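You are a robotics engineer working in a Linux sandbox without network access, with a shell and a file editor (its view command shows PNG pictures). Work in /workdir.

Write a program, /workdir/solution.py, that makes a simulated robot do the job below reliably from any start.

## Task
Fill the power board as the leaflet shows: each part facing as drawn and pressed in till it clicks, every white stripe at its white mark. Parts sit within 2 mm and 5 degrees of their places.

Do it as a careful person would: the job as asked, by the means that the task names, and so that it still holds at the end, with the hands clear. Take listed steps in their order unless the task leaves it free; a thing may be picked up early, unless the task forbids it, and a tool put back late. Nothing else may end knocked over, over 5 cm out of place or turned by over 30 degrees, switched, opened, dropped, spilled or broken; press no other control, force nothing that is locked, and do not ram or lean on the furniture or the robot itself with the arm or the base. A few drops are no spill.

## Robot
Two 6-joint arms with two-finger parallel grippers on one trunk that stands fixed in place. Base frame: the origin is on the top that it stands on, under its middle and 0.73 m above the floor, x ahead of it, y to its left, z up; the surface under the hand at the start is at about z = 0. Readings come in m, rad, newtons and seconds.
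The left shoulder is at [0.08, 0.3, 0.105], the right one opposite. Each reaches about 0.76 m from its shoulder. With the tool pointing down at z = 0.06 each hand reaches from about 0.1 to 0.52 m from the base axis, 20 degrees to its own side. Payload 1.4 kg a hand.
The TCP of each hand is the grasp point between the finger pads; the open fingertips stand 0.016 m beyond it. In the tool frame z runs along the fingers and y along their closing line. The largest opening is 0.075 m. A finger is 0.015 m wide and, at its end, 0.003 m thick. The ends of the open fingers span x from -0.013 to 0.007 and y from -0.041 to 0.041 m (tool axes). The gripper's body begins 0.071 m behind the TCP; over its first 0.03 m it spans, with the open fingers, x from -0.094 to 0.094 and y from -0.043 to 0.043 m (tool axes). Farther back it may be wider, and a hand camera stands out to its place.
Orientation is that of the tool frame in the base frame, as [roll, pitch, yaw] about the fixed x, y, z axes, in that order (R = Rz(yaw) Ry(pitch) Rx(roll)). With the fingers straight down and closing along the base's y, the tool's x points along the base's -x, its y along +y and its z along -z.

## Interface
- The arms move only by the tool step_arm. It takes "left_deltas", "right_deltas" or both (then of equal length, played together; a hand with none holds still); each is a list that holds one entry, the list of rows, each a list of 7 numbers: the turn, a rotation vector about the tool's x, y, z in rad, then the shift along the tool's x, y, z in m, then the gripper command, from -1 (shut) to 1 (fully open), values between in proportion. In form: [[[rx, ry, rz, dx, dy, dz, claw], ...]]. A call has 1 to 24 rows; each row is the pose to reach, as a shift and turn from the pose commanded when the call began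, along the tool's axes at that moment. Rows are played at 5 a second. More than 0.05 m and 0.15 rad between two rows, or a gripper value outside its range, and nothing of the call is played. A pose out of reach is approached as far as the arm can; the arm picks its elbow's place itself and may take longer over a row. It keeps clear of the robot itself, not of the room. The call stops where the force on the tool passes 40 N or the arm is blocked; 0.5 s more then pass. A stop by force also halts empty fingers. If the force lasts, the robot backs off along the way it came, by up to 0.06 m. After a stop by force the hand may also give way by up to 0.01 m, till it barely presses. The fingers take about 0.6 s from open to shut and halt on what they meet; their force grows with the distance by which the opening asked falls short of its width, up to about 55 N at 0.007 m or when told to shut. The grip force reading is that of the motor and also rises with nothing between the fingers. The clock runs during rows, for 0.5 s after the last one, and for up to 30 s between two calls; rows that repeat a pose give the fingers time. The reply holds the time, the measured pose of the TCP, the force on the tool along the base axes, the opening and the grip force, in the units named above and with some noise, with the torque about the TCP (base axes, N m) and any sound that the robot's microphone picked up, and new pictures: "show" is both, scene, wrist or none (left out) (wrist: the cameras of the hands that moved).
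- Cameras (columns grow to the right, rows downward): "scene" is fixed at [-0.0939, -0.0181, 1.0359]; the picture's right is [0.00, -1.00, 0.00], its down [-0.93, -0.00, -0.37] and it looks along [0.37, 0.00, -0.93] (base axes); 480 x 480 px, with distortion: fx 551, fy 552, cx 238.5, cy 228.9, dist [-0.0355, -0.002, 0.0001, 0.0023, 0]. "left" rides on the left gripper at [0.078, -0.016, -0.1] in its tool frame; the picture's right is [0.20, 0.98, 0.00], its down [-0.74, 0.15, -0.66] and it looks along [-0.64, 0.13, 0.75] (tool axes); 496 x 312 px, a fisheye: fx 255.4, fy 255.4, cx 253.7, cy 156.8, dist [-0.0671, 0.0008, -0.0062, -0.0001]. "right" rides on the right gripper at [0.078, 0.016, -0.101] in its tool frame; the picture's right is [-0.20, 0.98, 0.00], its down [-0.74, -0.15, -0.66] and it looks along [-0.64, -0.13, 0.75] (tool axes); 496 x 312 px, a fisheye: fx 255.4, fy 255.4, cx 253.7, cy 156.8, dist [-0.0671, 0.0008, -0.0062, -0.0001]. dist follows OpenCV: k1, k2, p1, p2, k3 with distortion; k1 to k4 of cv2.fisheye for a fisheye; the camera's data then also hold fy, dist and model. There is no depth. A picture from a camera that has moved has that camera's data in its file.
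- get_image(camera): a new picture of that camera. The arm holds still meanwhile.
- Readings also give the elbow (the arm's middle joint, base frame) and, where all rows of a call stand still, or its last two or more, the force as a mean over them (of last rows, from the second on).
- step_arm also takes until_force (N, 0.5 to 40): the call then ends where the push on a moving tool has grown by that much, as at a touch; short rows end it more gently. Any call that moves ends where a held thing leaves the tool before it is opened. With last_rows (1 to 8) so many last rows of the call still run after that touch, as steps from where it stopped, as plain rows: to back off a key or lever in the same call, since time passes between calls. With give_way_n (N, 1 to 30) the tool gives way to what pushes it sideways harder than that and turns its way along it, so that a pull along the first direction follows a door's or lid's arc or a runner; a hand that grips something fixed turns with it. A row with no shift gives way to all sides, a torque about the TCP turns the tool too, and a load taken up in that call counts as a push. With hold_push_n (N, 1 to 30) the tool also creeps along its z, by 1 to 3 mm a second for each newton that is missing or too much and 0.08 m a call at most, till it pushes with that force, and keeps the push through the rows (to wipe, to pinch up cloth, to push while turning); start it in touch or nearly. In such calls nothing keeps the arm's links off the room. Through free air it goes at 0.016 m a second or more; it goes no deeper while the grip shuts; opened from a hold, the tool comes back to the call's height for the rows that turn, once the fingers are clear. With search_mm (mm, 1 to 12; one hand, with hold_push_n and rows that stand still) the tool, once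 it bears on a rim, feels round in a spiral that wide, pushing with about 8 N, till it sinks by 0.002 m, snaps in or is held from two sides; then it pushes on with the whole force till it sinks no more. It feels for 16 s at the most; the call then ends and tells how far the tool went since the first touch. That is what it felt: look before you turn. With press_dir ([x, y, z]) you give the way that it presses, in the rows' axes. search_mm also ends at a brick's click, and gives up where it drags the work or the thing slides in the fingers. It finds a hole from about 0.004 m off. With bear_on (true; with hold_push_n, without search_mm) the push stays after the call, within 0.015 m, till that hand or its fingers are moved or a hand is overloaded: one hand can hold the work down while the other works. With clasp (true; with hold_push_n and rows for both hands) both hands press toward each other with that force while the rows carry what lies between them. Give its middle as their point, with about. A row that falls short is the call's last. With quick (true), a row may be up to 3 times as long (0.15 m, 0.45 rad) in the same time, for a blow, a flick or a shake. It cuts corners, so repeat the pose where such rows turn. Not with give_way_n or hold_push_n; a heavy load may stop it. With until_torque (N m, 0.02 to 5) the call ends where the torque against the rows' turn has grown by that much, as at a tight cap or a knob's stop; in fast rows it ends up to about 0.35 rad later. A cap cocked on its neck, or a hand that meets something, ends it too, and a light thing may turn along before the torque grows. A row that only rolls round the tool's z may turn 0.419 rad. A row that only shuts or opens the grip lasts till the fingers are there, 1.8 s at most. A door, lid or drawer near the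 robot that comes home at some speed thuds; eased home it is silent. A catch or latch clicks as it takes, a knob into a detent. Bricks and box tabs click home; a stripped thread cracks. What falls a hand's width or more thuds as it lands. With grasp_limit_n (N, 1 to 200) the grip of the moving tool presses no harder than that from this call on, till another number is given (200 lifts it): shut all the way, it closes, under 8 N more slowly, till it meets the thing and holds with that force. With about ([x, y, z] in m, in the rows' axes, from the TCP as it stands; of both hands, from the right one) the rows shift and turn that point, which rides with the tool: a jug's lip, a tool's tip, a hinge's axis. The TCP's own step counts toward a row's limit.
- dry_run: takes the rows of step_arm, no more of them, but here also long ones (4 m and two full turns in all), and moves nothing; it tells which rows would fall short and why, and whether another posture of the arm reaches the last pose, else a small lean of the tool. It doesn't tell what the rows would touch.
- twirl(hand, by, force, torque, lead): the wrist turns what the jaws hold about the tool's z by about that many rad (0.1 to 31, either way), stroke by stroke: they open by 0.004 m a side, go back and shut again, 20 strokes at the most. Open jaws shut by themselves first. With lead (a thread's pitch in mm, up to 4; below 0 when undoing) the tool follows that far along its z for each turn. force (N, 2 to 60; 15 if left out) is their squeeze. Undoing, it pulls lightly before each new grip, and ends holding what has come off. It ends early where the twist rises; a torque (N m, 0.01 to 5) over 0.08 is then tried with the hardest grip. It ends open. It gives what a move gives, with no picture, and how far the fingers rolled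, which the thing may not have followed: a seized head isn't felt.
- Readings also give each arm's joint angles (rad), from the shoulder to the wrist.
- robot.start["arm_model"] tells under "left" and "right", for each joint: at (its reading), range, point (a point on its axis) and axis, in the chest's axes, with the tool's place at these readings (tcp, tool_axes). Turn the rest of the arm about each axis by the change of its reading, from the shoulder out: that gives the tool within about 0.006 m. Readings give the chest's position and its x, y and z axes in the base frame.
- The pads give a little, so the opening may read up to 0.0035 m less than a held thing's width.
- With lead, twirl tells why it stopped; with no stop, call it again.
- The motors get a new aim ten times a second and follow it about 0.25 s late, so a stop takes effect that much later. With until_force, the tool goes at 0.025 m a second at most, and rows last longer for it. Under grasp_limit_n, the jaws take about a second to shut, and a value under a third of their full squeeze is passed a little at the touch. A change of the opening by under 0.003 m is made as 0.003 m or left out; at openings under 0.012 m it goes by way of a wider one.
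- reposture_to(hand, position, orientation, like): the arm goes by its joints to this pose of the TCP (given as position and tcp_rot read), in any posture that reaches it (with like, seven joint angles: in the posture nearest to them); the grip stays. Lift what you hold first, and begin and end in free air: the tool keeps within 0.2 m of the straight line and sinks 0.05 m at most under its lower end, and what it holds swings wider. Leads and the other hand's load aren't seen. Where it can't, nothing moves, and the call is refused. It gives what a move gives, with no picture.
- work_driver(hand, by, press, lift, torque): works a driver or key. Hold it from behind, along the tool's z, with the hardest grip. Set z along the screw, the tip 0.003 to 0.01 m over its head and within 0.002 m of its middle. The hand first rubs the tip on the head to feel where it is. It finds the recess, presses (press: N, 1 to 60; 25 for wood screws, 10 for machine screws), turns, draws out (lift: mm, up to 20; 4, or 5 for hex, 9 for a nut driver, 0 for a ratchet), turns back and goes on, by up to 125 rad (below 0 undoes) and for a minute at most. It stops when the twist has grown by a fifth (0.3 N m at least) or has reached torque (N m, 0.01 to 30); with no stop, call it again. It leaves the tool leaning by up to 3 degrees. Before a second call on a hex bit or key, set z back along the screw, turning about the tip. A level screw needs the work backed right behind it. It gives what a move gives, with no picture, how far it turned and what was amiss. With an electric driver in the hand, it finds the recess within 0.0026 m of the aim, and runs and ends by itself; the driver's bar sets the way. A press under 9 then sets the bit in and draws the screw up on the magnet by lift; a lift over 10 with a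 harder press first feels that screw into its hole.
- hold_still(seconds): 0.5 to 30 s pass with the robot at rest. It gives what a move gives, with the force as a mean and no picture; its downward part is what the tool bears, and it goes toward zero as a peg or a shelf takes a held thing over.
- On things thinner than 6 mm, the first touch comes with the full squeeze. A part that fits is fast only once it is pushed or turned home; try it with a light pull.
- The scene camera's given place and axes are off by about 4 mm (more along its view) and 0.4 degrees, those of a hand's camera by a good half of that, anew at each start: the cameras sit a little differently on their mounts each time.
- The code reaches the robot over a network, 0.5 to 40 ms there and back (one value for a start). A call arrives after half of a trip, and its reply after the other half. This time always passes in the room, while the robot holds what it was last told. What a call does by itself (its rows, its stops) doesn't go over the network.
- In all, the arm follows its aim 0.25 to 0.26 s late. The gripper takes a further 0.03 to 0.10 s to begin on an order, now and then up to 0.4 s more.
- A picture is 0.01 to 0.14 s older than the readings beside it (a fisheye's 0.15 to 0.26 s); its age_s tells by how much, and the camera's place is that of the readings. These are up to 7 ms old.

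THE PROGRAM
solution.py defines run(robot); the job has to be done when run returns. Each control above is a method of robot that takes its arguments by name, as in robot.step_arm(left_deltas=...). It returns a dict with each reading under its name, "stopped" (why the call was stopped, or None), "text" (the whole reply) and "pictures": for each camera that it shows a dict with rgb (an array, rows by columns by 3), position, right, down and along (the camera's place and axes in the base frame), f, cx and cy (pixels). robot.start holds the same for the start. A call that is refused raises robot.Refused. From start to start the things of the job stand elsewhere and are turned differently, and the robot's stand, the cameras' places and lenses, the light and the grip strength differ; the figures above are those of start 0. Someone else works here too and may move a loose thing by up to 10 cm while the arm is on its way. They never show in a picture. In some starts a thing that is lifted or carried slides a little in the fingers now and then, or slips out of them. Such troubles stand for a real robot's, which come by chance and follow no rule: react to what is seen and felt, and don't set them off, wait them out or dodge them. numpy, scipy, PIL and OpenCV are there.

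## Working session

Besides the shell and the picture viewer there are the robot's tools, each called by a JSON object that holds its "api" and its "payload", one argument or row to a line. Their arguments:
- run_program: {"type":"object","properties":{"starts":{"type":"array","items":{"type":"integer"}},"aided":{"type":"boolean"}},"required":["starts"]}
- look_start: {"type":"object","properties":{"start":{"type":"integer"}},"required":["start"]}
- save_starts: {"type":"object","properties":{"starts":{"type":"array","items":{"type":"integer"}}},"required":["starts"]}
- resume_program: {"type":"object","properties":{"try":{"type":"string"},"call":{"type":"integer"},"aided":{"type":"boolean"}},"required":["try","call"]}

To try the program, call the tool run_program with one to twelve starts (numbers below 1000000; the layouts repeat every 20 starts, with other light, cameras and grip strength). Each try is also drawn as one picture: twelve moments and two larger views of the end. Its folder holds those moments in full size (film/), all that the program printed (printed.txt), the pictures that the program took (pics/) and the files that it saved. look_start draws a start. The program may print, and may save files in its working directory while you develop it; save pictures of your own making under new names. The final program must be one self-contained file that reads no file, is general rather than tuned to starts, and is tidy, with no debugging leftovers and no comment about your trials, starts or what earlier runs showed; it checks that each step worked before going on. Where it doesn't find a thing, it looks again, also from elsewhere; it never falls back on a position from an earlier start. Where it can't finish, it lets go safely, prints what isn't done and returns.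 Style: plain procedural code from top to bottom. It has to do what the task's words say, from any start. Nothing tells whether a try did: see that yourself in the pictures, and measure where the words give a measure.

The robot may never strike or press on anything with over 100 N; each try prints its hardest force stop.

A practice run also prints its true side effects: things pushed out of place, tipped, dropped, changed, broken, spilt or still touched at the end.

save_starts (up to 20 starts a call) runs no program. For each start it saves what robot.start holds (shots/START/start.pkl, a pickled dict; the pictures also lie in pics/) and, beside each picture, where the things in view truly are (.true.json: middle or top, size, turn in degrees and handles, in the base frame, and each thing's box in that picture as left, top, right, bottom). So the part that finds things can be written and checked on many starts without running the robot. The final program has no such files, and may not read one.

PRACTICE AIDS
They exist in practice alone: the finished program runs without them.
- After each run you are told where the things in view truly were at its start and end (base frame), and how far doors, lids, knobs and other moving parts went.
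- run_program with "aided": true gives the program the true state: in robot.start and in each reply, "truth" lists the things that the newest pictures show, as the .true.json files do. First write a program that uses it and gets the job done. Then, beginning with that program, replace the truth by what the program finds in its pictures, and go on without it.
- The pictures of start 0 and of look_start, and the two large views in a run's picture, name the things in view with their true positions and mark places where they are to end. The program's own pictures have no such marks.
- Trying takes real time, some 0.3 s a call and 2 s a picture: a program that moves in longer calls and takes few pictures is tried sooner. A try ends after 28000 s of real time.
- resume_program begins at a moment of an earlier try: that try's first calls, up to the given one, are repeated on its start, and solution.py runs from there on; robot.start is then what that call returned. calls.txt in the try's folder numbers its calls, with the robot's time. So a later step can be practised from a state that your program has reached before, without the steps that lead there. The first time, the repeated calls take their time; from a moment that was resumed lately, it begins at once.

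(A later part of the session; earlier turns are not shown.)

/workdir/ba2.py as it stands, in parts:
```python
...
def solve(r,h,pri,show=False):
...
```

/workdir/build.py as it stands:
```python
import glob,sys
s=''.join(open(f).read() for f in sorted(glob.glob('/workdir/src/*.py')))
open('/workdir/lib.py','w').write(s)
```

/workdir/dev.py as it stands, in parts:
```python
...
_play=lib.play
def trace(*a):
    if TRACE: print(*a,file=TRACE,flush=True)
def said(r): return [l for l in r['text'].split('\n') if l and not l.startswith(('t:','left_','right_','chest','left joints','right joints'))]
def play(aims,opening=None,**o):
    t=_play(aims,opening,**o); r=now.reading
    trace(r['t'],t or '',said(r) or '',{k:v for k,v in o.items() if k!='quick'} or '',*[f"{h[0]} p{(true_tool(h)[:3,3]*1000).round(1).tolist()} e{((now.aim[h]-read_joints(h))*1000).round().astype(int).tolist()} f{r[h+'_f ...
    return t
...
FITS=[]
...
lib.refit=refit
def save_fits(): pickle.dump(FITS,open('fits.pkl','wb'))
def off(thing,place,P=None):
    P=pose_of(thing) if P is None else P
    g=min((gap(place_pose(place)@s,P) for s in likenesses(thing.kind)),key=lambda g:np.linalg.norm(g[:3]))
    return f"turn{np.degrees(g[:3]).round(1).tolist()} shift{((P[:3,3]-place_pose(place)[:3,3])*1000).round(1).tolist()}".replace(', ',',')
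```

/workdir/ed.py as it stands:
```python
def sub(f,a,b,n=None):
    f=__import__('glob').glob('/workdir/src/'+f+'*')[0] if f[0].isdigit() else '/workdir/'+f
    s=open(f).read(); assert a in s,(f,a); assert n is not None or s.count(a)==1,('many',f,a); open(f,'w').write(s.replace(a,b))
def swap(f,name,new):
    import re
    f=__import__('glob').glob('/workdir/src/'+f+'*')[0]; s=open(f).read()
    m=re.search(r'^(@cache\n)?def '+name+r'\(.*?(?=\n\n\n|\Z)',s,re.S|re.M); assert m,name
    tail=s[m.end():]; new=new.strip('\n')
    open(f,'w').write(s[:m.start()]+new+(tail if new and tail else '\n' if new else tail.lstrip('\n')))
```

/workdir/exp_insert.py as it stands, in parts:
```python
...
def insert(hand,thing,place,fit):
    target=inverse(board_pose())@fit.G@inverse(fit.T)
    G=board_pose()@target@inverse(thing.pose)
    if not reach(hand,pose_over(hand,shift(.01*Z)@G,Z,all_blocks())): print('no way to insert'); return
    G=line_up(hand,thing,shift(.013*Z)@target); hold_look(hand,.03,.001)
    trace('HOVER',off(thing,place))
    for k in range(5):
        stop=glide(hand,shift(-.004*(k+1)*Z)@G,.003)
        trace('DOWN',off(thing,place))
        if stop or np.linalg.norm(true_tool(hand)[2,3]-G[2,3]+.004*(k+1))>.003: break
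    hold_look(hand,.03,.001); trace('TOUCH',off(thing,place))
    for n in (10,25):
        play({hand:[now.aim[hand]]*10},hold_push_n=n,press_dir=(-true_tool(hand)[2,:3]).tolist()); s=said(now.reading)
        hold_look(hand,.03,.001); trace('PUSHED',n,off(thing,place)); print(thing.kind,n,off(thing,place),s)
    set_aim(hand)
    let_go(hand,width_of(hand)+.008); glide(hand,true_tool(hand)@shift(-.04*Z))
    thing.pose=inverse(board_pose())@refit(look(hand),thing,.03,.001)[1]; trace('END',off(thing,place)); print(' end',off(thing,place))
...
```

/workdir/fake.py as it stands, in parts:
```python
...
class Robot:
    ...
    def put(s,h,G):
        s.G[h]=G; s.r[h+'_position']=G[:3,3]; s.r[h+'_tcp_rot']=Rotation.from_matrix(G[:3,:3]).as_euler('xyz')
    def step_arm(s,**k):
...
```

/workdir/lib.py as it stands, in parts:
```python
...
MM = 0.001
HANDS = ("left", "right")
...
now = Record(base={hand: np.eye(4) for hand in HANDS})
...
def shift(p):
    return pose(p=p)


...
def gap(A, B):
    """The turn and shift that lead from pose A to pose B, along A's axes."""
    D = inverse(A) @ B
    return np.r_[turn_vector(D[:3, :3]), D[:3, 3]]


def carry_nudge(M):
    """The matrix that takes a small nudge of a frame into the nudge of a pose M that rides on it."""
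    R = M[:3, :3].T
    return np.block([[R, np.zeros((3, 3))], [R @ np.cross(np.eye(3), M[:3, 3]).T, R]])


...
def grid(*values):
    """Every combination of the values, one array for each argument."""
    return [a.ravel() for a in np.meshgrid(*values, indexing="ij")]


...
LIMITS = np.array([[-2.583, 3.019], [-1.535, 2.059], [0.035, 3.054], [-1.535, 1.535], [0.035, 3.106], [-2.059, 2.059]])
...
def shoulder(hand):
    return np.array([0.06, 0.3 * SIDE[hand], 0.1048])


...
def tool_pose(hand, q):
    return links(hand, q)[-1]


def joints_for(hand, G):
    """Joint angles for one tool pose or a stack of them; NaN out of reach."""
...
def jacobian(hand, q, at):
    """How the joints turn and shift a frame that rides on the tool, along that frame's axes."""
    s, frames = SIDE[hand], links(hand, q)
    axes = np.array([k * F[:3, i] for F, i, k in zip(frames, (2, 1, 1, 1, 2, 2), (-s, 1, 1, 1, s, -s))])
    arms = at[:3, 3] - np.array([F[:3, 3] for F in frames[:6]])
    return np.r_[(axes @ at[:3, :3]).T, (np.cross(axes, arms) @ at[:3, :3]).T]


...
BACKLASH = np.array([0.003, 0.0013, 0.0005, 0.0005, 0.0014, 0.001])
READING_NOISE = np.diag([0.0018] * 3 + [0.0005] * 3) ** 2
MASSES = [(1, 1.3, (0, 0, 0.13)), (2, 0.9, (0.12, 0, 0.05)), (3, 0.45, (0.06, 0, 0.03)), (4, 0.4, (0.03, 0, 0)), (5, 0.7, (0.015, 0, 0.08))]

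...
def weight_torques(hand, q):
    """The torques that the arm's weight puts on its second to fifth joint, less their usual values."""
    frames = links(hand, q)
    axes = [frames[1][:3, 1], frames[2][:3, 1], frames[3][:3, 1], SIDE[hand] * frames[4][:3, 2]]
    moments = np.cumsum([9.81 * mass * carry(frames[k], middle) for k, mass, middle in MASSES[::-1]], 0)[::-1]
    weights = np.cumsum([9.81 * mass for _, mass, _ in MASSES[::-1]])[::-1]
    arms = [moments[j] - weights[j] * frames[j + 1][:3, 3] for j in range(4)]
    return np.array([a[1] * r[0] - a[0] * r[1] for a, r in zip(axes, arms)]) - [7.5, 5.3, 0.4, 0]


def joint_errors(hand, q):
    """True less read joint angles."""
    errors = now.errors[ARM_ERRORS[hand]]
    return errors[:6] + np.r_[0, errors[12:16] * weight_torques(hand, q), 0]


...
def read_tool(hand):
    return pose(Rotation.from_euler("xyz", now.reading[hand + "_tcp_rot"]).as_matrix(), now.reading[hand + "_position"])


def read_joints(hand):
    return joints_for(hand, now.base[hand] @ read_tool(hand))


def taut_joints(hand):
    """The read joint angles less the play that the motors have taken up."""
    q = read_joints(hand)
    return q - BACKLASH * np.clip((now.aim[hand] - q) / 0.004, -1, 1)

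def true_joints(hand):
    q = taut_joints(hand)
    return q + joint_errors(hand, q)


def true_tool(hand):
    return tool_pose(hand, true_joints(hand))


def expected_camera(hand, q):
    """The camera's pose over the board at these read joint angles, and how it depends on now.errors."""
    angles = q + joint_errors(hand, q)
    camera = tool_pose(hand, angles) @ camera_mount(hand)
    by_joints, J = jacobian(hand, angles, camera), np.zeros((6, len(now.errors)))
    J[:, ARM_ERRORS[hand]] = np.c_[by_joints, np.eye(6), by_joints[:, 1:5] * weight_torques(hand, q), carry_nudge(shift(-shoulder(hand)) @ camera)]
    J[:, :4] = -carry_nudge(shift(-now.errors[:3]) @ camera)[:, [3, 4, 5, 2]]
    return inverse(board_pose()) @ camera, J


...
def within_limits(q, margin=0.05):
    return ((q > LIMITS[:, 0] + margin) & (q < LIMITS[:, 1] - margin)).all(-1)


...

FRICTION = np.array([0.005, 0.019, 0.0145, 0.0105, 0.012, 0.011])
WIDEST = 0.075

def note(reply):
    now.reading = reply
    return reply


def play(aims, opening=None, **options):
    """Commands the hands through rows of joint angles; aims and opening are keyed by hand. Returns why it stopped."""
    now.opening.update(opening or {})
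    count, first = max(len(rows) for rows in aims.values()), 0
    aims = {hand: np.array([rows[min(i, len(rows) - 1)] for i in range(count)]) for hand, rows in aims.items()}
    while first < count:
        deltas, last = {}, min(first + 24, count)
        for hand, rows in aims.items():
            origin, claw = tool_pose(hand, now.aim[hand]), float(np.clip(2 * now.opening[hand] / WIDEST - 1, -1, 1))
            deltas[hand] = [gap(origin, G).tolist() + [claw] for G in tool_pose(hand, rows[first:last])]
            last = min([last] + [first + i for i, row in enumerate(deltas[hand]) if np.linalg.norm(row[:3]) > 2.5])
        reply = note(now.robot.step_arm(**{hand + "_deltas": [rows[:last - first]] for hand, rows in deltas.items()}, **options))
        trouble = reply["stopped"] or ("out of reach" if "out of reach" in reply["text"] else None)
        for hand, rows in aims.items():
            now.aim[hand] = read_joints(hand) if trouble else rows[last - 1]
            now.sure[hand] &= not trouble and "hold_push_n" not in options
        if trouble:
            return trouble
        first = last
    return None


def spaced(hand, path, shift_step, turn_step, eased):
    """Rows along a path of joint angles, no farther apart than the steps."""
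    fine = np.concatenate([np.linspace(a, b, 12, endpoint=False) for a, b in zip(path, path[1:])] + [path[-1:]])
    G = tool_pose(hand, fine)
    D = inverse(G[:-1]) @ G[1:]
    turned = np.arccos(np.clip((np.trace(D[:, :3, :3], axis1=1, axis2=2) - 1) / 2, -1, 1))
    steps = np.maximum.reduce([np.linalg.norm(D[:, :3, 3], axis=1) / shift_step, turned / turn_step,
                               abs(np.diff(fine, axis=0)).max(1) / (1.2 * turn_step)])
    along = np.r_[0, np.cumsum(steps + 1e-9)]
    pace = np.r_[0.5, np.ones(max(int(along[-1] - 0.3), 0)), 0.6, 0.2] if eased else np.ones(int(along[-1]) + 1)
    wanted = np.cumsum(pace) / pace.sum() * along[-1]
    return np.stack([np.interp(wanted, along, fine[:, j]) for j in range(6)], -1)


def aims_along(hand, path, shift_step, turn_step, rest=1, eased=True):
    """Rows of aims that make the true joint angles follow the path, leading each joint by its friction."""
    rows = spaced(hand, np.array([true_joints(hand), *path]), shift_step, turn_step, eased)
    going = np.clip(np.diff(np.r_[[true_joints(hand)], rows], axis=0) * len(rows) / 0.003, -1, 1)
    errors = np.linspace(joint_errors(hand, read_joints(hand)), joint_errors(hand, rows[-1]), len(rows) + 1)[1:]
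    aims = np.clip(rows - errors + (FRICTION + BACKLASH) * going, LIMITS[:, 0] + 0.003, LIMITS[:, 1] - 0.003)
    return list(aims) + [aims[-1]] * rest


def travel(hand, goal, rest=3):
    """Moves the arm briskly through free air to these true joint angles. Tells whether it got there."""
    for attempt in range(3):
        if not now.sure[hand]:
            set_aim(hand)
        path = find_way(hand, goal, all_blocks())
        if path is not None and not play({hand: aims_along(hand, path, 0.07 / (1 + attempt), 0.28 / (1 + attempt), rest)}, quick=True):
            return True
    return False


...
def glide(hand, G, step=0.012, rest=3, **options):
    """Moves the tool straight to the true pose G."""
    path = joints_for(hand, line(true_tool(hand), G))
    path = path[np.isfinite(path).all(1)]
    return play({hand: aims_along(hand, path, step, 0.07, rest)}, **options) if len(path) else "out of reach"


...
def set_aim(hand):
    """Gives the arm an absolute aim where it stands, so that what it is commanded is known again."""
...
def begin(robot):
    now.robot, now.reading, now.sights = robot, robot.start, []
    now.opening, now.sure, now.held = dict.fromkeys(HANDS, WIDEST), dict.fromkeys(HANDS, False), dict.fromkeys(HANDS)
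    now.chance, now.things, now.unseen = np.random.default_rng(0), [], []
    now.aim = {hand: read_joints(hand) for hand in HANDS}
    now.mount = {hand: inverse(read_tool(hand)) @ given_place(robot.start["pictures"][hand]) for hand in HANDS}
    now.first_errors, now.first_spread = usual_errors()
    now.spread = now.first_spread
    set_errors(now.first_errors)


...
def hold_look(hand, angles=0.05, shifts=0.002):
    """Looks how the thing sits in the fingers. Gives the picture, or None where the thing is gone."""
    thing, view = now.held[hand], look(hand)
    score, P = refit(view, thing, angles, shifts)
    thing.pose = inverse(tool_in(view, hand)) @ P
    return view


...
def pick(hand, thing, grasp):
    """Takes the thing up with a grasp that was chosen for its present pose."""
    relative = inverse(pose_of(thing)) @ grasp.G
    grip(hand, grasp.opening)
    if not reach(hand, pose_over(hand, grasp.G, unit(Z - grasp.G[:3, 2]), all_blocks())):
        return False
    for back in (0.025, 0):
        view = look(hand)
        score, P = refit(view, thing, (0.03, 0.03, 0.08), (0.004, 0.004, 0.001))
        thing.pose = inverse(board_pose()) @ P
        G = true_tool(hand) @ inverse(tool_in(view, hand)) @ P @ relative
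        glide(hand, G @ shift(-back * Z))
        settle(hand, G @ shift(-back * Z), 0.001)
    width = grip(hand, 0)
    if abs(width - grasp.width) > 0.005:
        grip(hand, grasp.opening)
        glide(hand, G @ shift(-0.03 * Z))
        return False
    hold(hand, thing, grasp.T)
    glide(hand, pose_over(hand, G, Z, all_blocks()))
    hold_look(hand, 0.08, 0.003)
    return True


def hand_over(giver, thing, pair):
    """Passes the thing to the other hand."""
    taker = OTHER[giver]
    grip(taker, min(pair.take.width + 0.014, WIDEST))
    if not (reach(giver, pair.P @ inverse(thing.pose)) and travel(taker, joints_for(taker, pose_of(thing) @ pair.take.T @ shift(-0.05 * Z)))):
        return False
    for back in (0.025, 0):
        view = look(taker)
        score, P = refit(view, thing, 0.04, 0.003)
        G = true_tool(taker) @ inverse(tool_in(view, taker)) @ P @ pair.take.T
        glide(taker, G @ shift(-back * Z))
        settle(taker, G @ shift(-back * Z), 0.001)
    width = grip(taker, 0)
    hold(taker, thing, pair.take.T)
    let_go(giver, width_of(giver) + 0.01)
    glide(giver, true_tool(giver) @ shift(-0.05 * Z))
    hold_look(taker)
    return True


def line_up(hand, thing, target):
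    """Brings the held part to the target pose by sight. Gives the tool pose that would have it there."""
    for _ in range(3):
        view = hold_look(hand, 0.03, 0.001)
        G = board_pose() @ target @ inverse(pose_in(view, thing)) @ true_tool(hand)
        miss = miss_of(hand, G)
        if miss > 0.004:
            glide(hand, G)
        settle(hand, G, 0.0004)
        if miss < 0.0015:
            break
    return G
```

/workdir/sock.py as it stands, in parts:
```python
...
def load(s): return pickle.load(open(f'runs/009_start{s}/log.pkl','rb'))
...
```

```bash
cd /workdir
python - <<'E'
from ed import *
swap('20','read_joints','''
def read_joints(hand):
    """The joint angles, refined by the tool's pose, which is read more finely."""
    q = np.array(now.reading[hand + "_joint angles"])[[0, 1, 3, 4, 5, 6]]
    G, sharpness = tool_pose(hand, q), np.array([1, 1, 1, 6, 6, 6])
    J = jacobian(hand, q, G) * sharpness[:, None]
    return q + np.linalg.solve(J.T @ J + np.eye(6), J.T @ (sharpness * gap(G, now.base[hand] @ read_tool(hand))))
''')
sub('20','''    return np.array([a[1] * r[0] - a[0] * r[1] for a, r in zip(axes, arms)]) - [7.5, 5.3, 0.4, 0]''','''    return np.array([a[1] * r[0] - a[0] * r[1] for a, r in zip(axes, arms)])''')
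sub('20',', less their usual values."""','."""')
sub('20','errors[12:16] * weight_torques(hand, q), 0]','errors[12:16] * (weight_torques(hand, q) - USUAL_TORQUES), 0]')
sub('20','by_joints[:, 1:5] * weight_torques(hand, q), carry_nudge(shift(-shoulder(hand)) @ camera)]','by_joints[:, 1:5] * (weight_torques(hand, q) - USUAL_TORQUES),\n                                   carry_nudge(shift(-shoulder(hand)) @ camera)]')
sub('20','MASSES = [','USUAL_TORQUES = np.array([7.5, 5.3, 0.4, 0])\nMASSES = [')
sub('30','FRICTION = np.array([0.005, 0.019, 0.0145, 0.0105, 0.012, 0.011])\n','''# How far an aim must lead a moving joint (mrad): friction, friction per N m of load, offset, offset per N m; and the doubt of each.
LEADS = np.array([[5, 0, 0, 0], [5.5, 2.2, 0, 0], [5, 2.1, 0, -0.8], [11, 4, 0, 0], [12, 8, 0, 0], [12, 0, 0, 0]]) * MM
LEAD_DOUBTS = np.array([[2, 0, 1, 0], [3, 0.6, 2, 0.6], [3, 0.6, 2, 0.8], [3, 6, 2, 6], [4, 8, 2, 8], [4, 0, 2, 0]]) * MM
''')
swap('30','aims_along','''
def lead_terms(hand, q, way):
    torques = np.r_[0, weight_torques(hand, q), 0]
    return np.stack([way, way * abs(torques), np.ones(6), torques], -1)


def leads(hand, q, way):
    """How far the aims must lie beyond the joints to move them this way, as learnt from the latest moves."""
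    terms = lead_terms(hand, q, way)
    expected = (terms * LEADS).sum(1)
    for j in range(6):
        moves = [move for move in now.moves[hand][-80:] if move.telling[j]]
        if moves:
            F, places = np.array([terms[j]] + [move.terms[j] for move in moves]), np.array([q] + [move.q for move in moves])
            near = np.exp(-((places[:, None] - places) ** 2).sum(-1) / 0.4 ** 2)
            K = F * LEAD_DOUBTS[j] ** 2 @ F.T + 0.0025 ** 2 * (near * (1 + np.outer(F[:, 0], F[:, 0])) + 1.5 * np.eye(len(F)))
            expected[j] += K[0, 1:] @ np.linalg.solve(K[1:, 1:], [move.strain[j] for move in moves] - F[1:] @ LEADS[j])
    return expected


def follow(hand, path, shift_step, turn_step, rest, free=True, **options):
    """Makes the true joint angles follow the path, leading each joint by its friction. Returns why it stopped."""
    start, read = true_joints(hand), read_joints(hand)
    rows = spaced(hand, np.array([start, *path]), shift_step, turn_step)
    steps = np.diff(np.r_[[start], rows], axis=0)
    errors = np.linspace(joint_errors(hand, read), joint_errors(hand, rows[-1]), len(rows) + 1)[1:]
    lead = np.where(steps > 0, *[leads(hand, rows[-1], way * np.ones(6)) + way * BACKLASH for way in (1, -1)])
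    aims = np.where(abs(rows - start).max(0) > 0.001, rows - errors + lead, now.aim[hand])
    aims = list(np.clip(aims, LIMITS[:, 0] + 0.003, LIMITS[:, 1] - 0.003))
    trouble = play({hand: aims + aims[-1:] * rest}, **options)
    if free and not trouble:
        q, way = read_joints(hand), np.sign(steps[-1])
        telling = ((q - read) * way > 0.006) & (steps[-3:].sum(0) * way > 0.006)
        now.moves[hand].append(Record(q=q, terms=lead_terms(hand, q, way), strain=now.aim[hand] - q, telling=telling))
    return trouble
''')
sub('30','def spaced(hand, path, shift_step, turn_step, eased):','def spaced(hand, path, shift_step, turn_step):')
sub('30',' if eased else np.ones(int(along[-1]) + 1)','')
sub('30','not play({hand: aims_along(hand, path, 0.07 / (1 + attempt), 0.28 / (1 + attempt), rest)}, quick=True)','not follow(hand, path, 0.07 / (1 + attempt), 0.28 / (1 + attempt), rest, quick=True)')
sub('30','play({hand: aims_along(hand, path, step, 0.07, rest)}, **options)','follow(hand, path, step, 0.07, rest, **options)')
swap('30','miss_of','''
def miss_of(hand, G, weights=(0.02, 0.02, 0.03, 1, 1, 1)):
    """How far the tool is from the pose G; a turn counts by what it does a little way off."""
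    return np.linalg.norm(gap(true_tool(hand), G) * weights)
''')
swap('30','settle','''
def settle(hand, G, tolerance=0.001, weights=(0.02, 0.02, 0.03, 1, 1, 1), tries=5):
    """Works off what friction has left between the tool and the pose G. Joints move in small jerks, so it stirs as few as will do."""
    for _ in range(tries):
        q, here = true_joints(hand), true_tool(hand)
        miss, J = gap(here, G) * weights, jacobian(hand, q, here) * np.array(weights)[:, None]
        choices = []
        for moving in np.stack(grid(*[(0, 1)] * 6), -1):
            step = np.linalg.solve((J * moving).T @ (J * moving) + 0.02 ** 2 * np.eye(6), (J * moving).T @ miss)
            if (abs(step) >= 0.003 * moving).all() and within_limits(q + step, 0.015):
                choices.append((((miss - J @ step) ** 2).sum() + ((J * moving * 0.0025) ** 2).sum() + ((0.03 * step) ** 2).sum(), step))
        step = min(choices, key=lambda choice: choice[0])[1] if choices else np.zeros(6)
        if np.linalg.norm(miss) < tolerance or not step.any() or follow(hand, [q + step], 0.02, 0.1, 0):
            break
    return miss_of(hand, G, weights) < 2 * tolerance
''')
sub('30','    now.chance, now.things, now.unseen = ','    now.moves = {hand: [] for hand in HANDS}\n    now.chance, now.things, now.unseen = ')
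sub('30','''        reply = note(now.robot.step_arm(**{hand + "_deltas": [rows[:last - first]] for hand, rows in deltas.items()}, **options))
''','''        try:
            reply = note(now.robot.step_arm(**{hand + "_deltas": [rows[:last - first]] for hand, rows in deltas.items()}, **options))
        except now.robot.Refused as refusal:
            return str(refusal)
''')
sub('60','''        glide(hand, G @ shift(-back * Z))
        settle(hand, G @ shift(-back * Z), 0.001)
''','''        glide(hand, G @ shift(-(back or 0.004) * Z))
        settle(hand, G @ shift(-(back or 0.004) * Z), 0.0015)
    glide(hand, G, free=False)
''')
sub('60','settle(taker, G @ shift(-back * Z), 0.001)','settle(taker, G @ shift(-back * Z), 0.0012)')
sub('60','settle(hand, G, 0.0004)','settle(hand, G, 0.0007, (0.03, 0.03, 0.05, 1, 1, 0.4))')
sub('fake.py',"s.G[h]=G; ","s.G[h]=G; q=joints_for(h,now.base[h]@G); s.r[h+'_joint angles']=[*q[:2],0,*q[2:]]; ")
sub('dev.py',"def play(aims,opening=None,**o):\n    t=_play(aims,opening,**o); r=now.reading\n","""PLAYS=[]
def play(aims,opening=None,**o):
    t=_play(aims,opening,**o); r=now.reading
    PLAYS.append(dict(aims=aims,r={k:v for k,v in r.items() if k not in('pictures','truth','text')}))
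""")
sub('dev.py',"{k:v for k,v in o.items() if k!='quick'}","{k:v for k,v in o.items() if k not in('quick','press_dir')}")
sub('dev.py',"def save_fits(): pickle.dump(FITS,open('fits.pkl','wb'))","""def save_fits(): pickle.dump(FITS,open('fits.pkl','wb')); pickle.dump(dict(plays=PLAYS,moves=now.moves,errors=now.errors),open('plays.pkl','wb'))
_settle=lib.settle; _glide=lib.glide
def say_miss(hand,G):
    g=gap(true_tool(hand),G); return f"{np.degrees(g[:3]).round(1).tolist()}{(g[3:]*1000).round(1).tolist()}".replace(', ',',')
def settle(hand,G,*a,**k):
    m=say_miss(hand,G); n=len(PLAYS); r=_settle(hand,G,*a,**k); trace('  settle',m,'->',say_miss(hand,G),len(PLAYS)-n); return r
lib.settle=settle""")
s=open('exp_insert.py').read()
a=s.index("    G=line_up("); b=s.index("    set_aim(hand)")
s=s[:a]+'''    up={'fuse':.013,'control card':.011}.get(thing.kind,.009)
    G=line_up(hand,thing,shift(up*Z)@target); hold_look(hand,.03,.001)
    trace('HOVER',off(thing,place))
    for k in range(2):
        play({hand:[now.aim[hand]]*3},hold_push_n=22,search_mm=4,press_dir=(-true_tool(hand)[2,:3]).tolist()); s=said(now.reading)
        hold_look(hand,.05,.002); trace('PUSHED',off(thing,place)); print(thing.kind,off(thing,place),s)
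        if 'heard' in str(s): break
'''+s[b:]
open('exp_insert.py','w').write(s); open('solution.py','w').write(s)
E
python build.py; python fake.py 0 | tail -n 2; sed -n '/PLAN fuse/,/PLAN relay/p' runs/010_start0/trace.txt | cut -c1-150; python fv.py 010_0 0-4 010_8 0-4
```

```text
 end turn[-0.3,-0.9,-0.3] shift[0.9,0.3,9.6]
sim 111.49999999999994 cpu 9.055687427520752
PLAN fuse left
39.5    l p[295.8,423.0,168.7] e[1,-11,4,-8,-7,12] f[3.6,1.0,1.4] w24.0 g0.0
43.3    l p[126.1,-178.3,106.5] e[4,31,-41,24,14,10] f[-1.1,6.3,-2.6] w24.0 g0.0
  fit#0 pick/run fuse s1.15 m14 turn[0.0,0.0,-0.1] shift[-0.4,2.1,0.1]
46.1    l p[130.3,-183.6,44.5] e[-2,33,-35,7,1,-1] f[-0.2,8.6,-1.8] w24.0 g0.0
47.0    l p[131.2,-188.3,42.9] e[-2,26,-23,15,10,9] f[-0.8,9.0,-2.5] w24.0 g0.1
47.9    l p[130.0,-177.1,32.8] e[-2,-22,-14,11,10,8] f[-0.3,2.1,-2.6] w24.0 g0.2
48.8    l p[132.1,-187.1,45.2] e[-1,-30,9,-13,8,8] f[-0.2,-5.8,0.5] w24.0 g0.1
49.5 out of reach ["left hand out of reach, approached as far as the arm can: row 1 (row 1: the arm would meet the robot's body; short by 0.003 m and 
  fit#1 pick/run fuse s1.09 m8 turn[0.4,0.1,0.0] shift[1.5,-0.2,0.2]
50.7 out of reach ["left hand out of reach, approached as far as the arm can: row 2 (row 2: the arm would meet the robot's body; short by 0.012 m and 
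51.4 out of reach ["left hand out of reach, approached as far as the arm can: row 1 (row 1: the arm would meet the robot's body; short by 0.005 m and 
52.7    l p[130.1,-186.6,43.7] e[0,3,-7,7,1,2] f[1.5,-9.2,0.8] w0.0 g42.3
54.0    l p[130.1,-186.6,43.6] e[0,2,-5,6,1,2] f[0.9,-8.4,0.5] w24.0 g0.1
55.7    l p[124.2,-179.4,55.0] e[2,17,-28,23,9,3] f[0.9,1.7,-1.9] w24.0 g0.0
PLAN relay left
```

View /workdir/v/a.png

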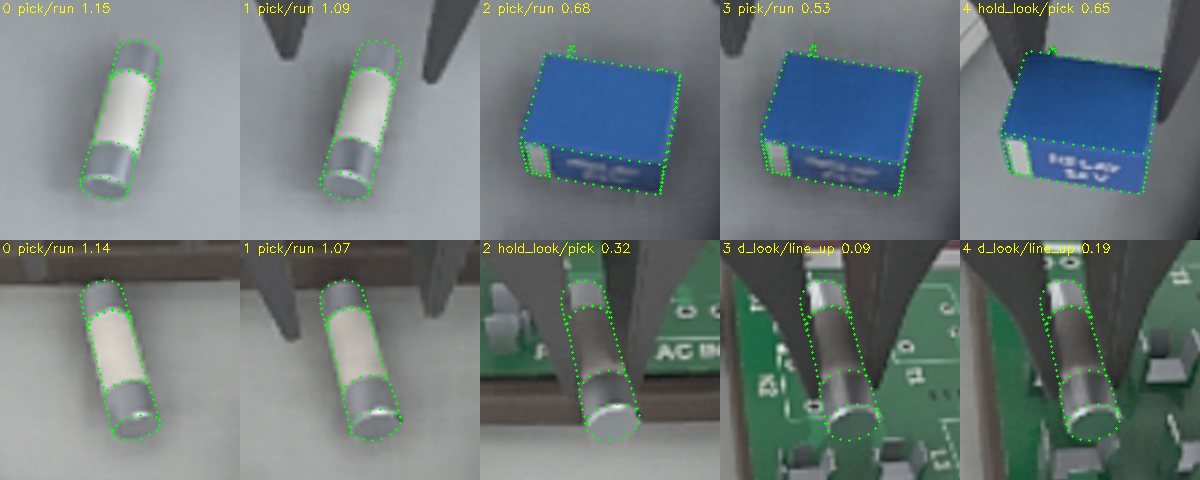

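{"api": "run_program", "payload": {
  "starts": [0,5,8,19],
  "aided": true
}}

```text
start 0: the program ran to its end; ended at 138 s after 97 calls; force stops 0; side effects: none; picture: runs/012_start0/film.png
truly, at the start (base frame, m): striped capacitor middle [0.519, 0.27, 0.018], turned 100.0 degrees; striped capacitor middle [0.243, 0.341, 0.018], turned -178.0 degrees; striped capacitor middle [0.388, 0.305, 0.018], turned 48.0 degrees; board relay middle [0.465, 0.085, 0.008], turned -165.0 degrees; board relay middle [0.235, 0.142, 0.008], turned -107.0 degrees; ring choke middle [0.47, -0.06, 0.008], turned -154.0 degrees; finned rectifier middle [0.359, -0.29, 0.016], turned 151.0 degrees; board transformer middle [0.496, -0.326, 0.022], turned 3.0 degrees; terminal block middle [0.163, -0.032, 0.008], turned 64.0 degrees; cartridge fuse middle [0.206, -0.041, 0.005], turned 95.0 degrees; cartridge fuse middle [0.135, -0.192, 0.005], turned 118.0 degrees; control card middle [0.166, -0.116, 0.006], turned -45.0 degrees; gas nozzle middle [0.36, 0.4, 0.039], turned -90.0 degrees; pink parts pad middle [0.363, 0.187, 0.006], turned -94.0 degrees; grey parts pad middle [0.35, -0.205, 0.011], turned -90.0 degrees; fan housing middle [0.36, -0.405, 0.021], turned -90.0 degrees
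truly, at the end (base frame, m): striped capacitor middle [0.519, 0.27, 0.018], turned 100.0 degrees; striped capacitor middle [0.243, 0.341, 0.018], turned -178.0 degrees; striped capacitor middle [0.388, 0.305, 0.018], turned 48.0 degrees; board relay middle [0.297, 0.087, 0.029], turned -90.0 degrees; board relay middle [0.235, 0.142, 0.008], turned -107.0 degrees; ring choke middle [0.47, -0.06, 0.008], turned -154.0 degrees; finned rectifier middle [0.359, -0.29, 0.016], turned 151.0 degrees; board transformer middle [0.496, -0.326, 0.022], turned 3.0 degrees; terminal block middle [0.163, -0.032, 0.008], turned 64.0 degrees; cartridge fuse middle [0.206, -0.041, 0.005], turned 95.0 degrees; cartridge fuse middle [0.135, -0.192, 0.005], turned 118.0 degrees; control card middle [0.166, -0.116, 0.006], turned -45.0 degrees; gas nozzle middle [0.36, 0.4, 0.039], turned -90.0 degrees; pink parts pad middle [0.363, 0.187, 0.006], turned -94.0 degrees; copper contact tip middle [0.26, 0.455, 0.021], turned -90.0 degrees; contact tip rack middle [0.26, 0.455, 0.006], turned -90.0 degrees
l 67 l 73 l 60 l 68 r 58 r 3 r 58 r 59 [349, 1, 21, 2, -5, 11, 8, 60, -12, -17, -4, 3, 2, 1, 1, 0, 0, 0, 6, 7, 4, -13, 0, 13, 1, -1, -8, 8, 7, 4, -23, 15, -7, 0, 1, -1, 0, 1, 0, 0, 5, 8, -5, -12, 0, 1, -1, -2]
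fuse pick failed
relay turn[1.4,-2.7,1.4] shift[0.9,1.7,-1.3] ['the right tool went since the first touch: [-0.0001, -0.0005, -0.0059]', 'heard: snap', 'stopped in row 3 (right hand): it sank and bears again, or is held from two sides; the commanded pose is now the measured one']
 end turn[1.7,-2.2,-0.1] shift[0.5,1.9,-1.7]

start 5: the program ran to its end; ended at 139 s after 79 calls; force stops 0; side effects: none; picture: runs/012_start5/film.png
truly, at the start (base frame, m): striped capacitor middle [0.2, 0.14, 0.018], turned -99.0 degrees; striped capacitor middle [0.503, 0.092, 0.018], turned 127.0 degrees; striped capacitor middle [0.348, 0.305, 0.018], turned 139.0 degrees; board relay middle [0.509, 0.267, 0.008], turned -119.0 degrees; board relay middle [0.471, 0.019, 0.008], turned -179.0 degrees; ring choke middle [0.258, 0.147, 0.028], turned -118.0 degrees; finned rectifier middle [0.16, -0.22, 0.013], turned -138.0 degrees; board transformer middle [0.462, -0.305, 0.022], turned -134.0 degrees; terminal block middle [0.209, 0.0, 0.008], turned -141.0 degrees; cartridge fuse middle [0.255, 0.023, 0.005], turned 88.0 degrees; cartridge fuse middle [0.382, -0.302, 0.005], turned -40.0 degrees; control card middle [0.183, -0.091, 0.006], turned 166.0 degrees; gas nozzle middle [0.36, 0.4, 0.039], turned -90.0 degrees; pink parts pad middle [0.346, 0.207, 0.006], turned -93.0 degrees; grey parts pad middle [0.35, -0.205, 0.011], turned -90.0 degrees; fan housing middle [0.36, -0.405, 0.021], turned -90.0 degrees
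truly, at the end (base frame, m): striped capacitor middle [0.2, 0.14, 0.018], turned -99.0 degrees; striped capacitor middle [0.503, 0.092, 0.018], turned 127.0 degrees; striped capacitor middle [0.348, 0.305, 0.018], turned 139.0 degrees; board relay middle [0.509, 0.267, 0.008], turned -119.0 degrees; board relay middle [0.471, 0.019, 0.008], turned -179.0 degrees; ring choke middle [0.247, 0.156, 0.028], turned -122.0 degrees; finned rectifier middle [0.16, -0.22, 0.013], turned -138.0 degrees; board transformer middle [0.462, -0.305, 0.022], turned -134.0 degrees; terminal block middle [0.295, -0.078, 0.029], turned -90.0 degrees; cartridge fuse middle [0.255, 0.023, 0.005], turned 88.0 degrees; cartridge fuse middle [0.382, -0.302, 0.005], turned -40.0 degrees; control card middle [0.183, -0.091, 0.006], turned 166.0 degrees; grey parts pad middle [0.35, -0.205, 0.011], turned -90.0 degrees; pink parts pad middle [0.339, 0.21, 0.006], turned -96.0 degrees; push rivet middle [0.24, -0.372, 0.014], turned -90.0 degrees; power board leaflet middle [0.624, 0.0, 0.133], turned -90.0 degrees
l 61 l 0 l 55 l 67 r 61 r 49 r 63 r 64 [353, 2, 21, -2, -6, 11, -5, -56, -14, -17, 2, 1, 4, -3, -1, -4, 1, -1, 5, 7, 6, -16, 0, -13, 1, 0, -9, 7, -2, -12, -14, 91, -3, 2, 1, 2, 0, -1, 1, -1, 5, 7, -5, -18, -1, -2, -1, 0]
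terminal block turn[-0.9,-0.9,0.7] shift[1.0,-0.0,-1.9] ['the right tool went since the first touch: [0.0, 0.0004, -0.0003]']
terminal block turn[1.7,-1.7,-0.2] shift[0.7,1.6,-1.8] ['the right tool went since the first touch: [-0.0004, 0.0, 0.0]']
 end turn[1.3,-2.2,-0.1] shift[0.9,1.3,-0.7]
choke no plan

start 8: the program ran to its end; ended at 203 s after 101 calls; force stops 0; side effects: none; picture: runs/012_start8/film.png
truly, at the start (base frame, m): striped capacitor middle [0.169, 0.128, 0.018], turned 75.0 degrees; striped capacitor middle [0.349, 0.337, 0.018], turned 96.0 degrees; striped capacitor middle [0.278, 0.324, 0.018], turned -166.0 degrees; board relay middle [0.5, 0.195, 0.008], turned 116.0 degrees; board relay middle [0.194, -0.021, 0.008], turned -109.0 degrees; ring choke middle [0.478, 0.259, 0.008], turned 47.0 degrees; finned rectifier middle [0.18, -0.12, 0.013], turned 81.0 degrees; board transformer middle [0.465, 0.018, 0.022], turned -111.0 degrees; terminal block middle [0.134, -0.23, 0.008], turned -174.0 degrees; cartridge fuse middle [0.246, -0.053, 0.005], turned 11.0 degrees; cartridge fuse middle [0.506, -0.301, 0.005], turned 178.0 degrees; control card middle [0.237, 0.1, 0.006], turned 167.0 degrees; gas nozzle middle [0.36, 0.4, 0.039], turned -90.0 degrees; pink parts pad middle [0.35, 0.205, 0.006], turned -90.0 degrees; grey parts pad middle [0.35, -0.205, 0.011], turned -90.0 degrees; fan housing middle [0.36, -0.405, 0.021], turned -90.0 degrees
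truly, at the end (base frame, m): striped capacitor middle [0.169, 0.128, 0.018], turned 75.0 degrees; striped capacitor middle [0.349, 0.337, 0.018], turned 96.0 degrees; striped capacitor middle [0.278, 0.324, 0.018], turned -166.0 degrees; board relay middle [0.5, 0.195, 0.008], turned 116.0 degrees; board relay middle [0.194, -0.021, 0.008], turned -109.0 degrees; ring choke middle [0.478, 0.259, 0.008], turned 47.0 degrees; finned rectifier middle [0.18, -0.12, 0.013], turned 81.0 degrees; board transformer middle [0.343, 0.07, 0.042], turned -90.0 degrees; terminal block middle [0.134, -0.23, 0.008], turned -174.0 degrees; cartridge fuse middle [0.289, -0.013, 0.031], turned -90.0 degrees; cartridge fuse middle [0.506, -0.301, 0.005], turned 178.0 degrees; control card middle [0.237, 0.1, 0.006], turned 167.0 degrees; gas nozzle middle [0.36, 0.4, 0.039], turned -90.0 degrees; copper contact tip middle [0.26, 0.455, 0.021], turned -90.0 degrees; pink parts pad middle [0.35, 0.205, 0.006], turned -90.0 degrees; contact tip rack middle [0.26, 0.455, 0.006], turned -90.0 degrees
l 58 l 60 l 0 l 63 r 68 r 58 r 68 r 68 [348, 0, 21, 5, 4, 9, 4, 24, 8, -63, -1, 1, 2, 0, 0, 2, 0, 0, 5, 7, 5, -13, 0, 6, -2, -2, 7, 7, 4, 25, 34, -12, 0, -2, -1, -1, -1, -1, 0, 0, 6, 5, -4, -15, 0, 5, 2, 0]
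fuse turn[0.5,-2.0,-0.2] shift[-2.3,-4.1,1.6] ['the left tool went since the first touch: [-0.0005, 0.0008, -0.0021]']
fuse turn[1.0,-3.0,0.4] shift[-3.0,-3.4,1.8] ['the left tool went since the first touch: [-0.0002, 0.0001, -0.0004]']
 end turn[-0.1,-3.1,0.2] shift[0.1,-1.3,2.8]
transformer turn[1.9,-2.7,0.1] shift[-2.8,-2.8,3.4] ['the right tool went since the first touch: [-0.0004, -0.0002, 0.0002]']
transformer turn[0.7,-3.4,-0.4] shift[-2.0,-3.9,3.7] ['the right tool went since the first touch: [-0.0002, 0.0, 0.0001]']
 end turn[1.1,-1.7,-0.9] shift[-2.2,-4.3,5.4]

start 19: the program ran to its end; ended at 204 s after 123 calls; force stops 0; side effects: none; picture: runs/012_start19/film.png
truly, at the start (base frame, m): striped capacitor middle [0.464, 0.052, 0.018], turned 54.0 degrees; striped capacitor middle [0.492, 0.379, 0.018], turned -34.0 degrees; striped capacitor middle [0.185, 0.277, 0.018], turned -24.0 degrees; board relay middle [0.199, 0.156, 0.008], turned -127.0 degrees; board relay middle [0.476, 0.198, 0.008], turned 11.0 degrees; ring choke middle [0.411, 0.383, 0.013], turned 12.0 degrees; finned rectifier middle [0.137, -0.109, 0.013], turned 3.0 degrees; board transformer middle [0.171, -0.012, 0.022], turned 10.0 degrees; terminal block middle [0.501, -0.069, 0.008], turned -72.0 degrees; cartridge fuse middle [0.254, -0.021, 0.005], turned 133.0 degrees; cartridge fuse middle [0.151, 0.165, 0.005], turned 103.0 degrees; control card middle [0.313, -0.128, 0.018], turned -91.0 degrees; fan housing middle [0.36, -0.305, 0.021], turned -90.0 degrees; pink parts pad middle [0.35, 0.305, 0.006], turned -90.0 degrees; push rivet middle [0.24, -0.272, 0.014], turned -90.0 degrees; push rivet middle [0.24, -0.317, 0.014], turned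 -90.0 degrees
truly, at the end (base frame, m): striped capacitor middle [0.464, 0.052, 0.018], turned 54.0 degrees; striped capacitor middle [0.492, 0.379, 0.018], turned -34.0 degrees; striped capacitor middle [0.185, 0.277, 0.018], turned -24.0 degrees; board relay middle [0.199, 0.156, 0.008], turned -127.0 degrees; board relay middle [0.476, 0.198, 0.008], turned 11.0 degrees; ring choke middle [0.411, 0.383, 0.013], turned 12.0 degrees; finned rectifier middle [0.399, 0.025, 0.043], turned -90.0 degrees; board transformer middle [0.171, -0.012, 0.022], turned 10.0 degrees; terminal block middle [0.501, -0.069, 0.008], turned -72.0 degrees; cartridge fuse middle [0.254, -0.021, 0.005], turned 133.0 degrees; cartridge fuse middle [0.151, 0.165, 0.005], turned 103.0 degrees; control card middle [0.337, 0.034, 0.044], turned -90.0 degrees; grey parts pad middle [0.362, -0.109, 0.011], turned -89.0 degrees; push rivet middle [0.24, -0.272, 0.014], turned -90.0 degrees; power board leaflet middle [0.624, 0.1, 0.133], turned -90.0 degrees; rivet rack middle [0.24, -0.34, 0.008], turned -90.0 degrees
l 64 l 68 l 64 l 62 r 59 r 57 r 65 r 71 [352, 95, 21, -5, -7, 7, 1, -23, -46, -2, -3, 1, 1, -1, 2, -1, 1, 0, 5, 6, 5, -16, 0, -3, 1, -1, 3, 8, 0, -24, 27, -13, -4, -2, -1, -1, 1, 0, 1, 0, 6, 8, -6, -17, 0, -7, 0, -1]
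control card turn[4.9,-1.0,1.5] shift[-0.9,4.1,1.9] ['the right tool went since the first touch: [0.0001, -0.0001, -0.0007]', 'heard: snap', 'stopped in row 3 (right hand): it sank and bears again, or is held from two sides; the commanded pose is now the measured one']
 end turn[4.0,-0.5,1.2] shift[0.4,2.7,2.2]
rectifier turn[-3.0,0.2,-0.1] shift[0.5,-2.5,3.9] ['the left tool went since the first touch: [0.0001, 0.0005, 0.0002]']
rectifier turn[-3.2,-0.5,-0.4] shift[0.4,-2.3,4.8] ['the left tool went since the first touch: [-0.0006, 0.0002, 0.0]']
 end turn[-0.6,0.6,-0.5] shift[-0.3,-3.9,5.2]
```

```bash
cd /workdir; cat > tr.sh <<'E'
#!/bin/bash
# tr.sh RUN_START 'from' 'to' [width]
sed -n "/$2/,/$3/p" /workdir/runs/${1/_/_start}/trace.txt | sed -E "s/the commanded pose is now the measured one//; s/ g[0-9.]+\$//; s/ +/ /g; s/(left|right) tool went since the first touch/went/; s/hold_look/hl/; s/turn\[/t[/; s/shift\[/s[/" | cut -c1-${4:-170}
E
chmod +x tr.sh; ./tr.sh 012_8 'PLAN transf' END | sed -n '/hl\/hand_over/,$p'; ./tr.sh 012_5 'hl.hand_over\|hold_look.hand_over' END | tail -n 14
```

```text
 fit#14 hl/hand_over transformer s0.61 m29 t[0.7,1.1,0.8] s[-0.3,1.6,-0.3]
146.6 l p[297.3,421.2,170.8] e[0,-9,-17,-16,14,-4] f[0.4,0.2,-1.9] w51.5
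149.9 r p[346.6,66.5,101.6] e[6,16,-18,7,13,10] f[-4.5,-7.0,-4.7] w30.9
 fit#15 hl/line_up transformer s1.04 m41 t[-0.1,0.1,-0.2] s[0.0,-0.3,0.2]
152.5 r p[346.8,67.1,47.0] e[5,-37,12,-16,8,-10] f[5.5,5.7,1.8] w30.9
153.7 r p[346.3,67.3,47.1] e[4,-39,0,-5,-15,-10] f[3.6,3.9,-2.3] w30.9
154.9 r p[345.7,68.8,49.2] e[4,-43,0,-15,-8,15] f[2.3,2.9,-1.4] w30.9
156.0 r p[346.3,69.5,51.0] e[4,-40,1,-13,15,14] f[4.3,4.7,-1.4] w30.9
157.2 r p[346.2,69.5,51.1] e[4,-40,1,-13,17,14] f[4.4,5.4,-0.4] w30.9
158.3 r p[346.3,69.5,51.1] e[4,-39,0,-12,18,14] f[2.0,4.6,-1.1] w30.9
 settle [0.3,-0.9,0.0][-2.5,0.1,-4.7] -> [0.0,0.3,-0.0][0.5,-0.4,-1.0] 5
 fit#16 hl/line_up transformer s1.04 m41 t[1.3,-1.1,-0.9] s[0.3,0.2,-0.0]
159.8 r p[348.0,70.0,52.4] e[4,-36,0,-8,14,-10] f[3.2,3.8,-0.2] w30.9
161.0 r p[348.2,69.9,52.3] e[4,-36,-1,16,12,-10] f[5.4,6.0,-0.5] w30.9
162.2 r p[347.3,69.0,53.1] e[4,-31,-6,16,12,-10] f[2.8,5.4,0.1] w30.9
 settle [-1.2,1.5,-0.7][0.3,-1.0,-1.2] -> [-1.6,1.7,0.1][0.3,0.1,0.8] 3
 fit#17 hl/line_up transformer s1.02 m40 t[-1.0,0.0,-0.2] s[-0.1,-0.5,0.3]
 settle [-1.6,0.6,-0.1][0.2,-0.1,1.0] -> [-1.6,0.6,-0.1][0.2,-0.1,1.0] 0
 fit#18 hl/insert transformer s1.00 m41 t[1.1,-0.1,0.3] s[0.1,0.4,-0.2]
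HOVER t[1.8,-1.7,-0.1] s[0.8,0.6,10.3]
181.5 ['the went: [-0.0004, -0.0002, 0.0002]'] {'hold_push_n': 22, 'search_mm': 4} r p[342.8,65.8,45.2] e[1,32,-151,126,8,-8] f[-4.1,-6.3,7.6] w30.9
 fit#19 hl/insert transformer s0.95 m42 t[-1.2,0.2,-0.2] s[0.2,-0.6,0.3]
PUSHED t[1.9,-2.7,0.1] s[-2.8,-2.8,3.4]
198.5 ['the went: [-0.0002, 0.0, 0.0001]'] {'hold_push_n': 22, 'search_mm': 4} r p[343.9,64.6,45.8] e[1,52,-186,157,2,-10] f[-4.1,-3.5,9.2] w30.9
 fit#20 hl/insert transformer s1.00 m41 t[-1.7,0.2,-0.2] s[-0.3,-0.4,0.1]
PUSHED t[0.7,-3.4,-0.4] s[-2.0,-3.9,3.7]
200.9 r p[343.1,65.0,48.2] e[0,4,2,-3,0,1] f[1.2,1.1,1.7] w38.9
203.3 r p[339.4,57.8,88.8] e[-8,-31,-16,9,-13,-11] f[-0.4,0.0,-2.9] w38.9
 fit#21 insert/run transformer s1.00 m40 t[0.3,1.8,-0.7] s[0.0,-0.8,-0.4]
END t[1.1,-1.7,-0.9] s[-2.2,-4.3,5.4]
98.9 r p[295.7,-79.4,56.6] e[4,-19,5,-5,16,16] f[2.5,2.2,-0.9] w14.9
 settle [-0.9,0.1,1.0][0.4,-0.6,-0.5] -> [-1.0,0.0,0.5][-0.1,-0.3,-0.3] 1
 fit#9 hl/insert terminal block s0.40 m16 t[0.2,0.2,0.2] s[-0.1,0.1,0.0]
HOVER t[0.2,-0.9,0.7] s[0.5,0.4,8.3]
117.5 ['the went: [0.0, 0.0004, -0.0003]'] {'hold_push_n': 22, 'search_mm': 4} r p[297.0,-78.6,45.5] e[3,-32,-23,39,10,8] f[-2.1,0.8,10.3] w14.9
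 fit#10 hl/insert terminal block s0.35 m16 t[-1.0,0.4,0.3] s[-0.6,-1.1,0.8]
PUSHED t[-0.9,-0.9,0.7] s[1.0,-0.0,-1.9]
134.5 ['the went: [-0.0004, 0.0, 0.0]'] {'hold_push_n': 22, 'search_mm': 4} r p[295.3,-78.2,45.7] e[-1,-21,-37,53,4,-1] f[-3.3,-1.6,9.7] w14.9
 fit#11 hl/insert terminal block s0.34 m16 t[2.3,-0.1,-0.6] s[0.4,1.1,0.2]
PUSHED t[1.7,-1.7,-0.2] s[0.7,1.6,-1.8]
136.9 r p[294.7,-78.4,47.0] e[-1,2,0,-2,0,0] f[-0.6,0.2,1.0] w23.0
139.2 r p[291.5,-77.0,86.1] e[1,-28,-13,8,0,5] f[0.1,-0.7,-1.5] w23.0
 fit#12 insert/run terminal block s1.26 m23 t[-0.4,-0.4,-0.1] s[0.8,-0.5,-0.3]
END t[1.3,-2.2,-0.1] s[0.9,1.3,-0.7]
```

```bash
cd /workdir; python - <<'E'
from lib import *
import pickle
np.set_printoptions(precision=2,suppress=True,linewidth=200)
for s in (0,5,8,19):
    d=pickle.load(open(f'runs/012_start{s}/plays.pkl','rb'))
    for h in HANDS:
        E=[];T=[];prev=None;DQ=[]
        for p in d['plays']:
            if h not in p['aims'] or p['r']['stopped']: continue
            now.reading=r=p['r']; q=read_joints(h); G=tool_pose(h,q); J=jacobian(h,q,G)
            e=p['aims'][h][-1]-q
            if abs(e).max()>.06: continue
            w=np.r_[G[:3,:3].T@r[h+'_torque'],G[:3,:3].T@r[h+'_ft_force']]
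            E.append(e);T.append(-J.T@w); DQ.append(q-np.array(r[h+'_joint angles'])[[0,1,3,4,5,6]])
        E=np.array(E);T=np.array(T)
        if len(E)<15: continue
        fits=[np.polyfit(E[:,j],T[:,j],1) for j in range(6)]
        print(s,h,len(E),'kp',np.array([f[0] for f in fits]),'res',np.array([np.std(T[:,j]-np.polyval(fits[j],E[:,j])) for j in range(6)]),'dq',np.std(DQ,0)*1000)
        now.moves={h:[]}; R=[]
        for m in d['moves'][h]:
            R.append(np.where(m.telling,(m.strain-leads(h,m.q,m.terms[:,0]))*m.terms[:,0],np.nan)); now.moves[h].append(m)
        print('    lead residual mean',np.nanmean(R[5:],0)*1000,'sd',np.nanstd(R[5:],0)*1000)
E
```

```text
0 left 27 kp [ 19.1   -8.68  27.15 -54.5    4.01  -0.13] res [0.28 0.66 1.23 0.84 0.1  0.13] dq [0.49 0.37 0.4  0.33 0.51 0.34]
    lead residual mean [-2.06 -2.51 -1.26 -0.03  1.59  0.01] sd [ 1.49 16.13 15.16 10.9   3.77  3.16]
0 right 31 kp [ 36.38   1.55  76.33 -20.4    3.15   0.61] res [0.28 0.54 0.63 0.81 0.12 0.1 ] dq [0.53 0.45 0.4  0.46 0.43 0.39]
    lead residual mean [-0.99 -0.63  1.81  1.05 -1.85 -1.48] sd [1.73 3.38 7.08 5.09 2.14 3.71]
5 left 21 kp [ 49.01   1.23  74.65 -34.46   5.26   2.32] res [0.33 0.58 0.6  0.72 0.14 0.08] dq [0.44 0.56 0.45 0.53 0.51 0.4 ]
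    lead residual mean [-1.57  1.51  2.12  1.11 -0.68  0.29] sd [2.51 4.67 4.53 2.85 1.9  2.96]
5 right 31 kp [ -5.58 -20.03  49.97 -31.65   2.83   3.31] res [0.28 0.72 0.94 0.66 0.12 0.13] dq [0.45 0.35 0.5  0.4  0.37 0.33]
    lead residual mean [-1.47  1.99  0.63 -1.37  0.14  0.4 ] sd [2.89 3.82 5.66 3.22 2.03 2.66]
8 left 32 kp [ 30.54   1.87  66.39 -46.29   4.16   1.72] res [0.34 0.67 0.75 0.8  0.11 0.1 ] dq [0.44 0.38 0.47 0.4  0.42 0.31]
    lead residual mean [-2.12 -1.22 -1.23 -0.15  2.39 -0.9 ] sd [2.82 4.44 5.54 4.25 7.75 2.05]
8 right 28 kp [ 10.16   3.06  87.47 -17.14   4.71   2.79] res [0.29 0.7  0.68 0.9  0.12 0.1 ] dq [0.39 0.43 0.38 0.37 0.39 0.4 ]
    lead residual mean [-0.86  1.95  1.59  0.88 -1.08 -2.54] sd [4.4  5.23 2.76 5.8  2.89 1.81]
19 left 56 kp [ 10.37  -6.25  42.83 -31.53  -0.37   0.43] res [0.31 0.56 0.83 0.92 0.13 0.13] dq [0.54 0.46 0.39 0.44 0.46 0.37]
    lead residual mean [ 1.62 -1.58 -0.5  -1.01  0.97  0.4 ] sd [10.36 14.87 23.66 12.06 12.76  4.12]
19 right 26 kp [ 15.94  -7.93  63.46 -37.54   1.74   3.45] res [0.33 0.55 0.63 0.81 0.1  0.11] dq [0.56 0.46 0.4  0.42 0.31 0.37]
    lead residual mean [-0.37  2.26  2.71  0.61  1.15 -2.15] sd [4.14 3.72 5.3  3.76 3.35 3.67]
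```

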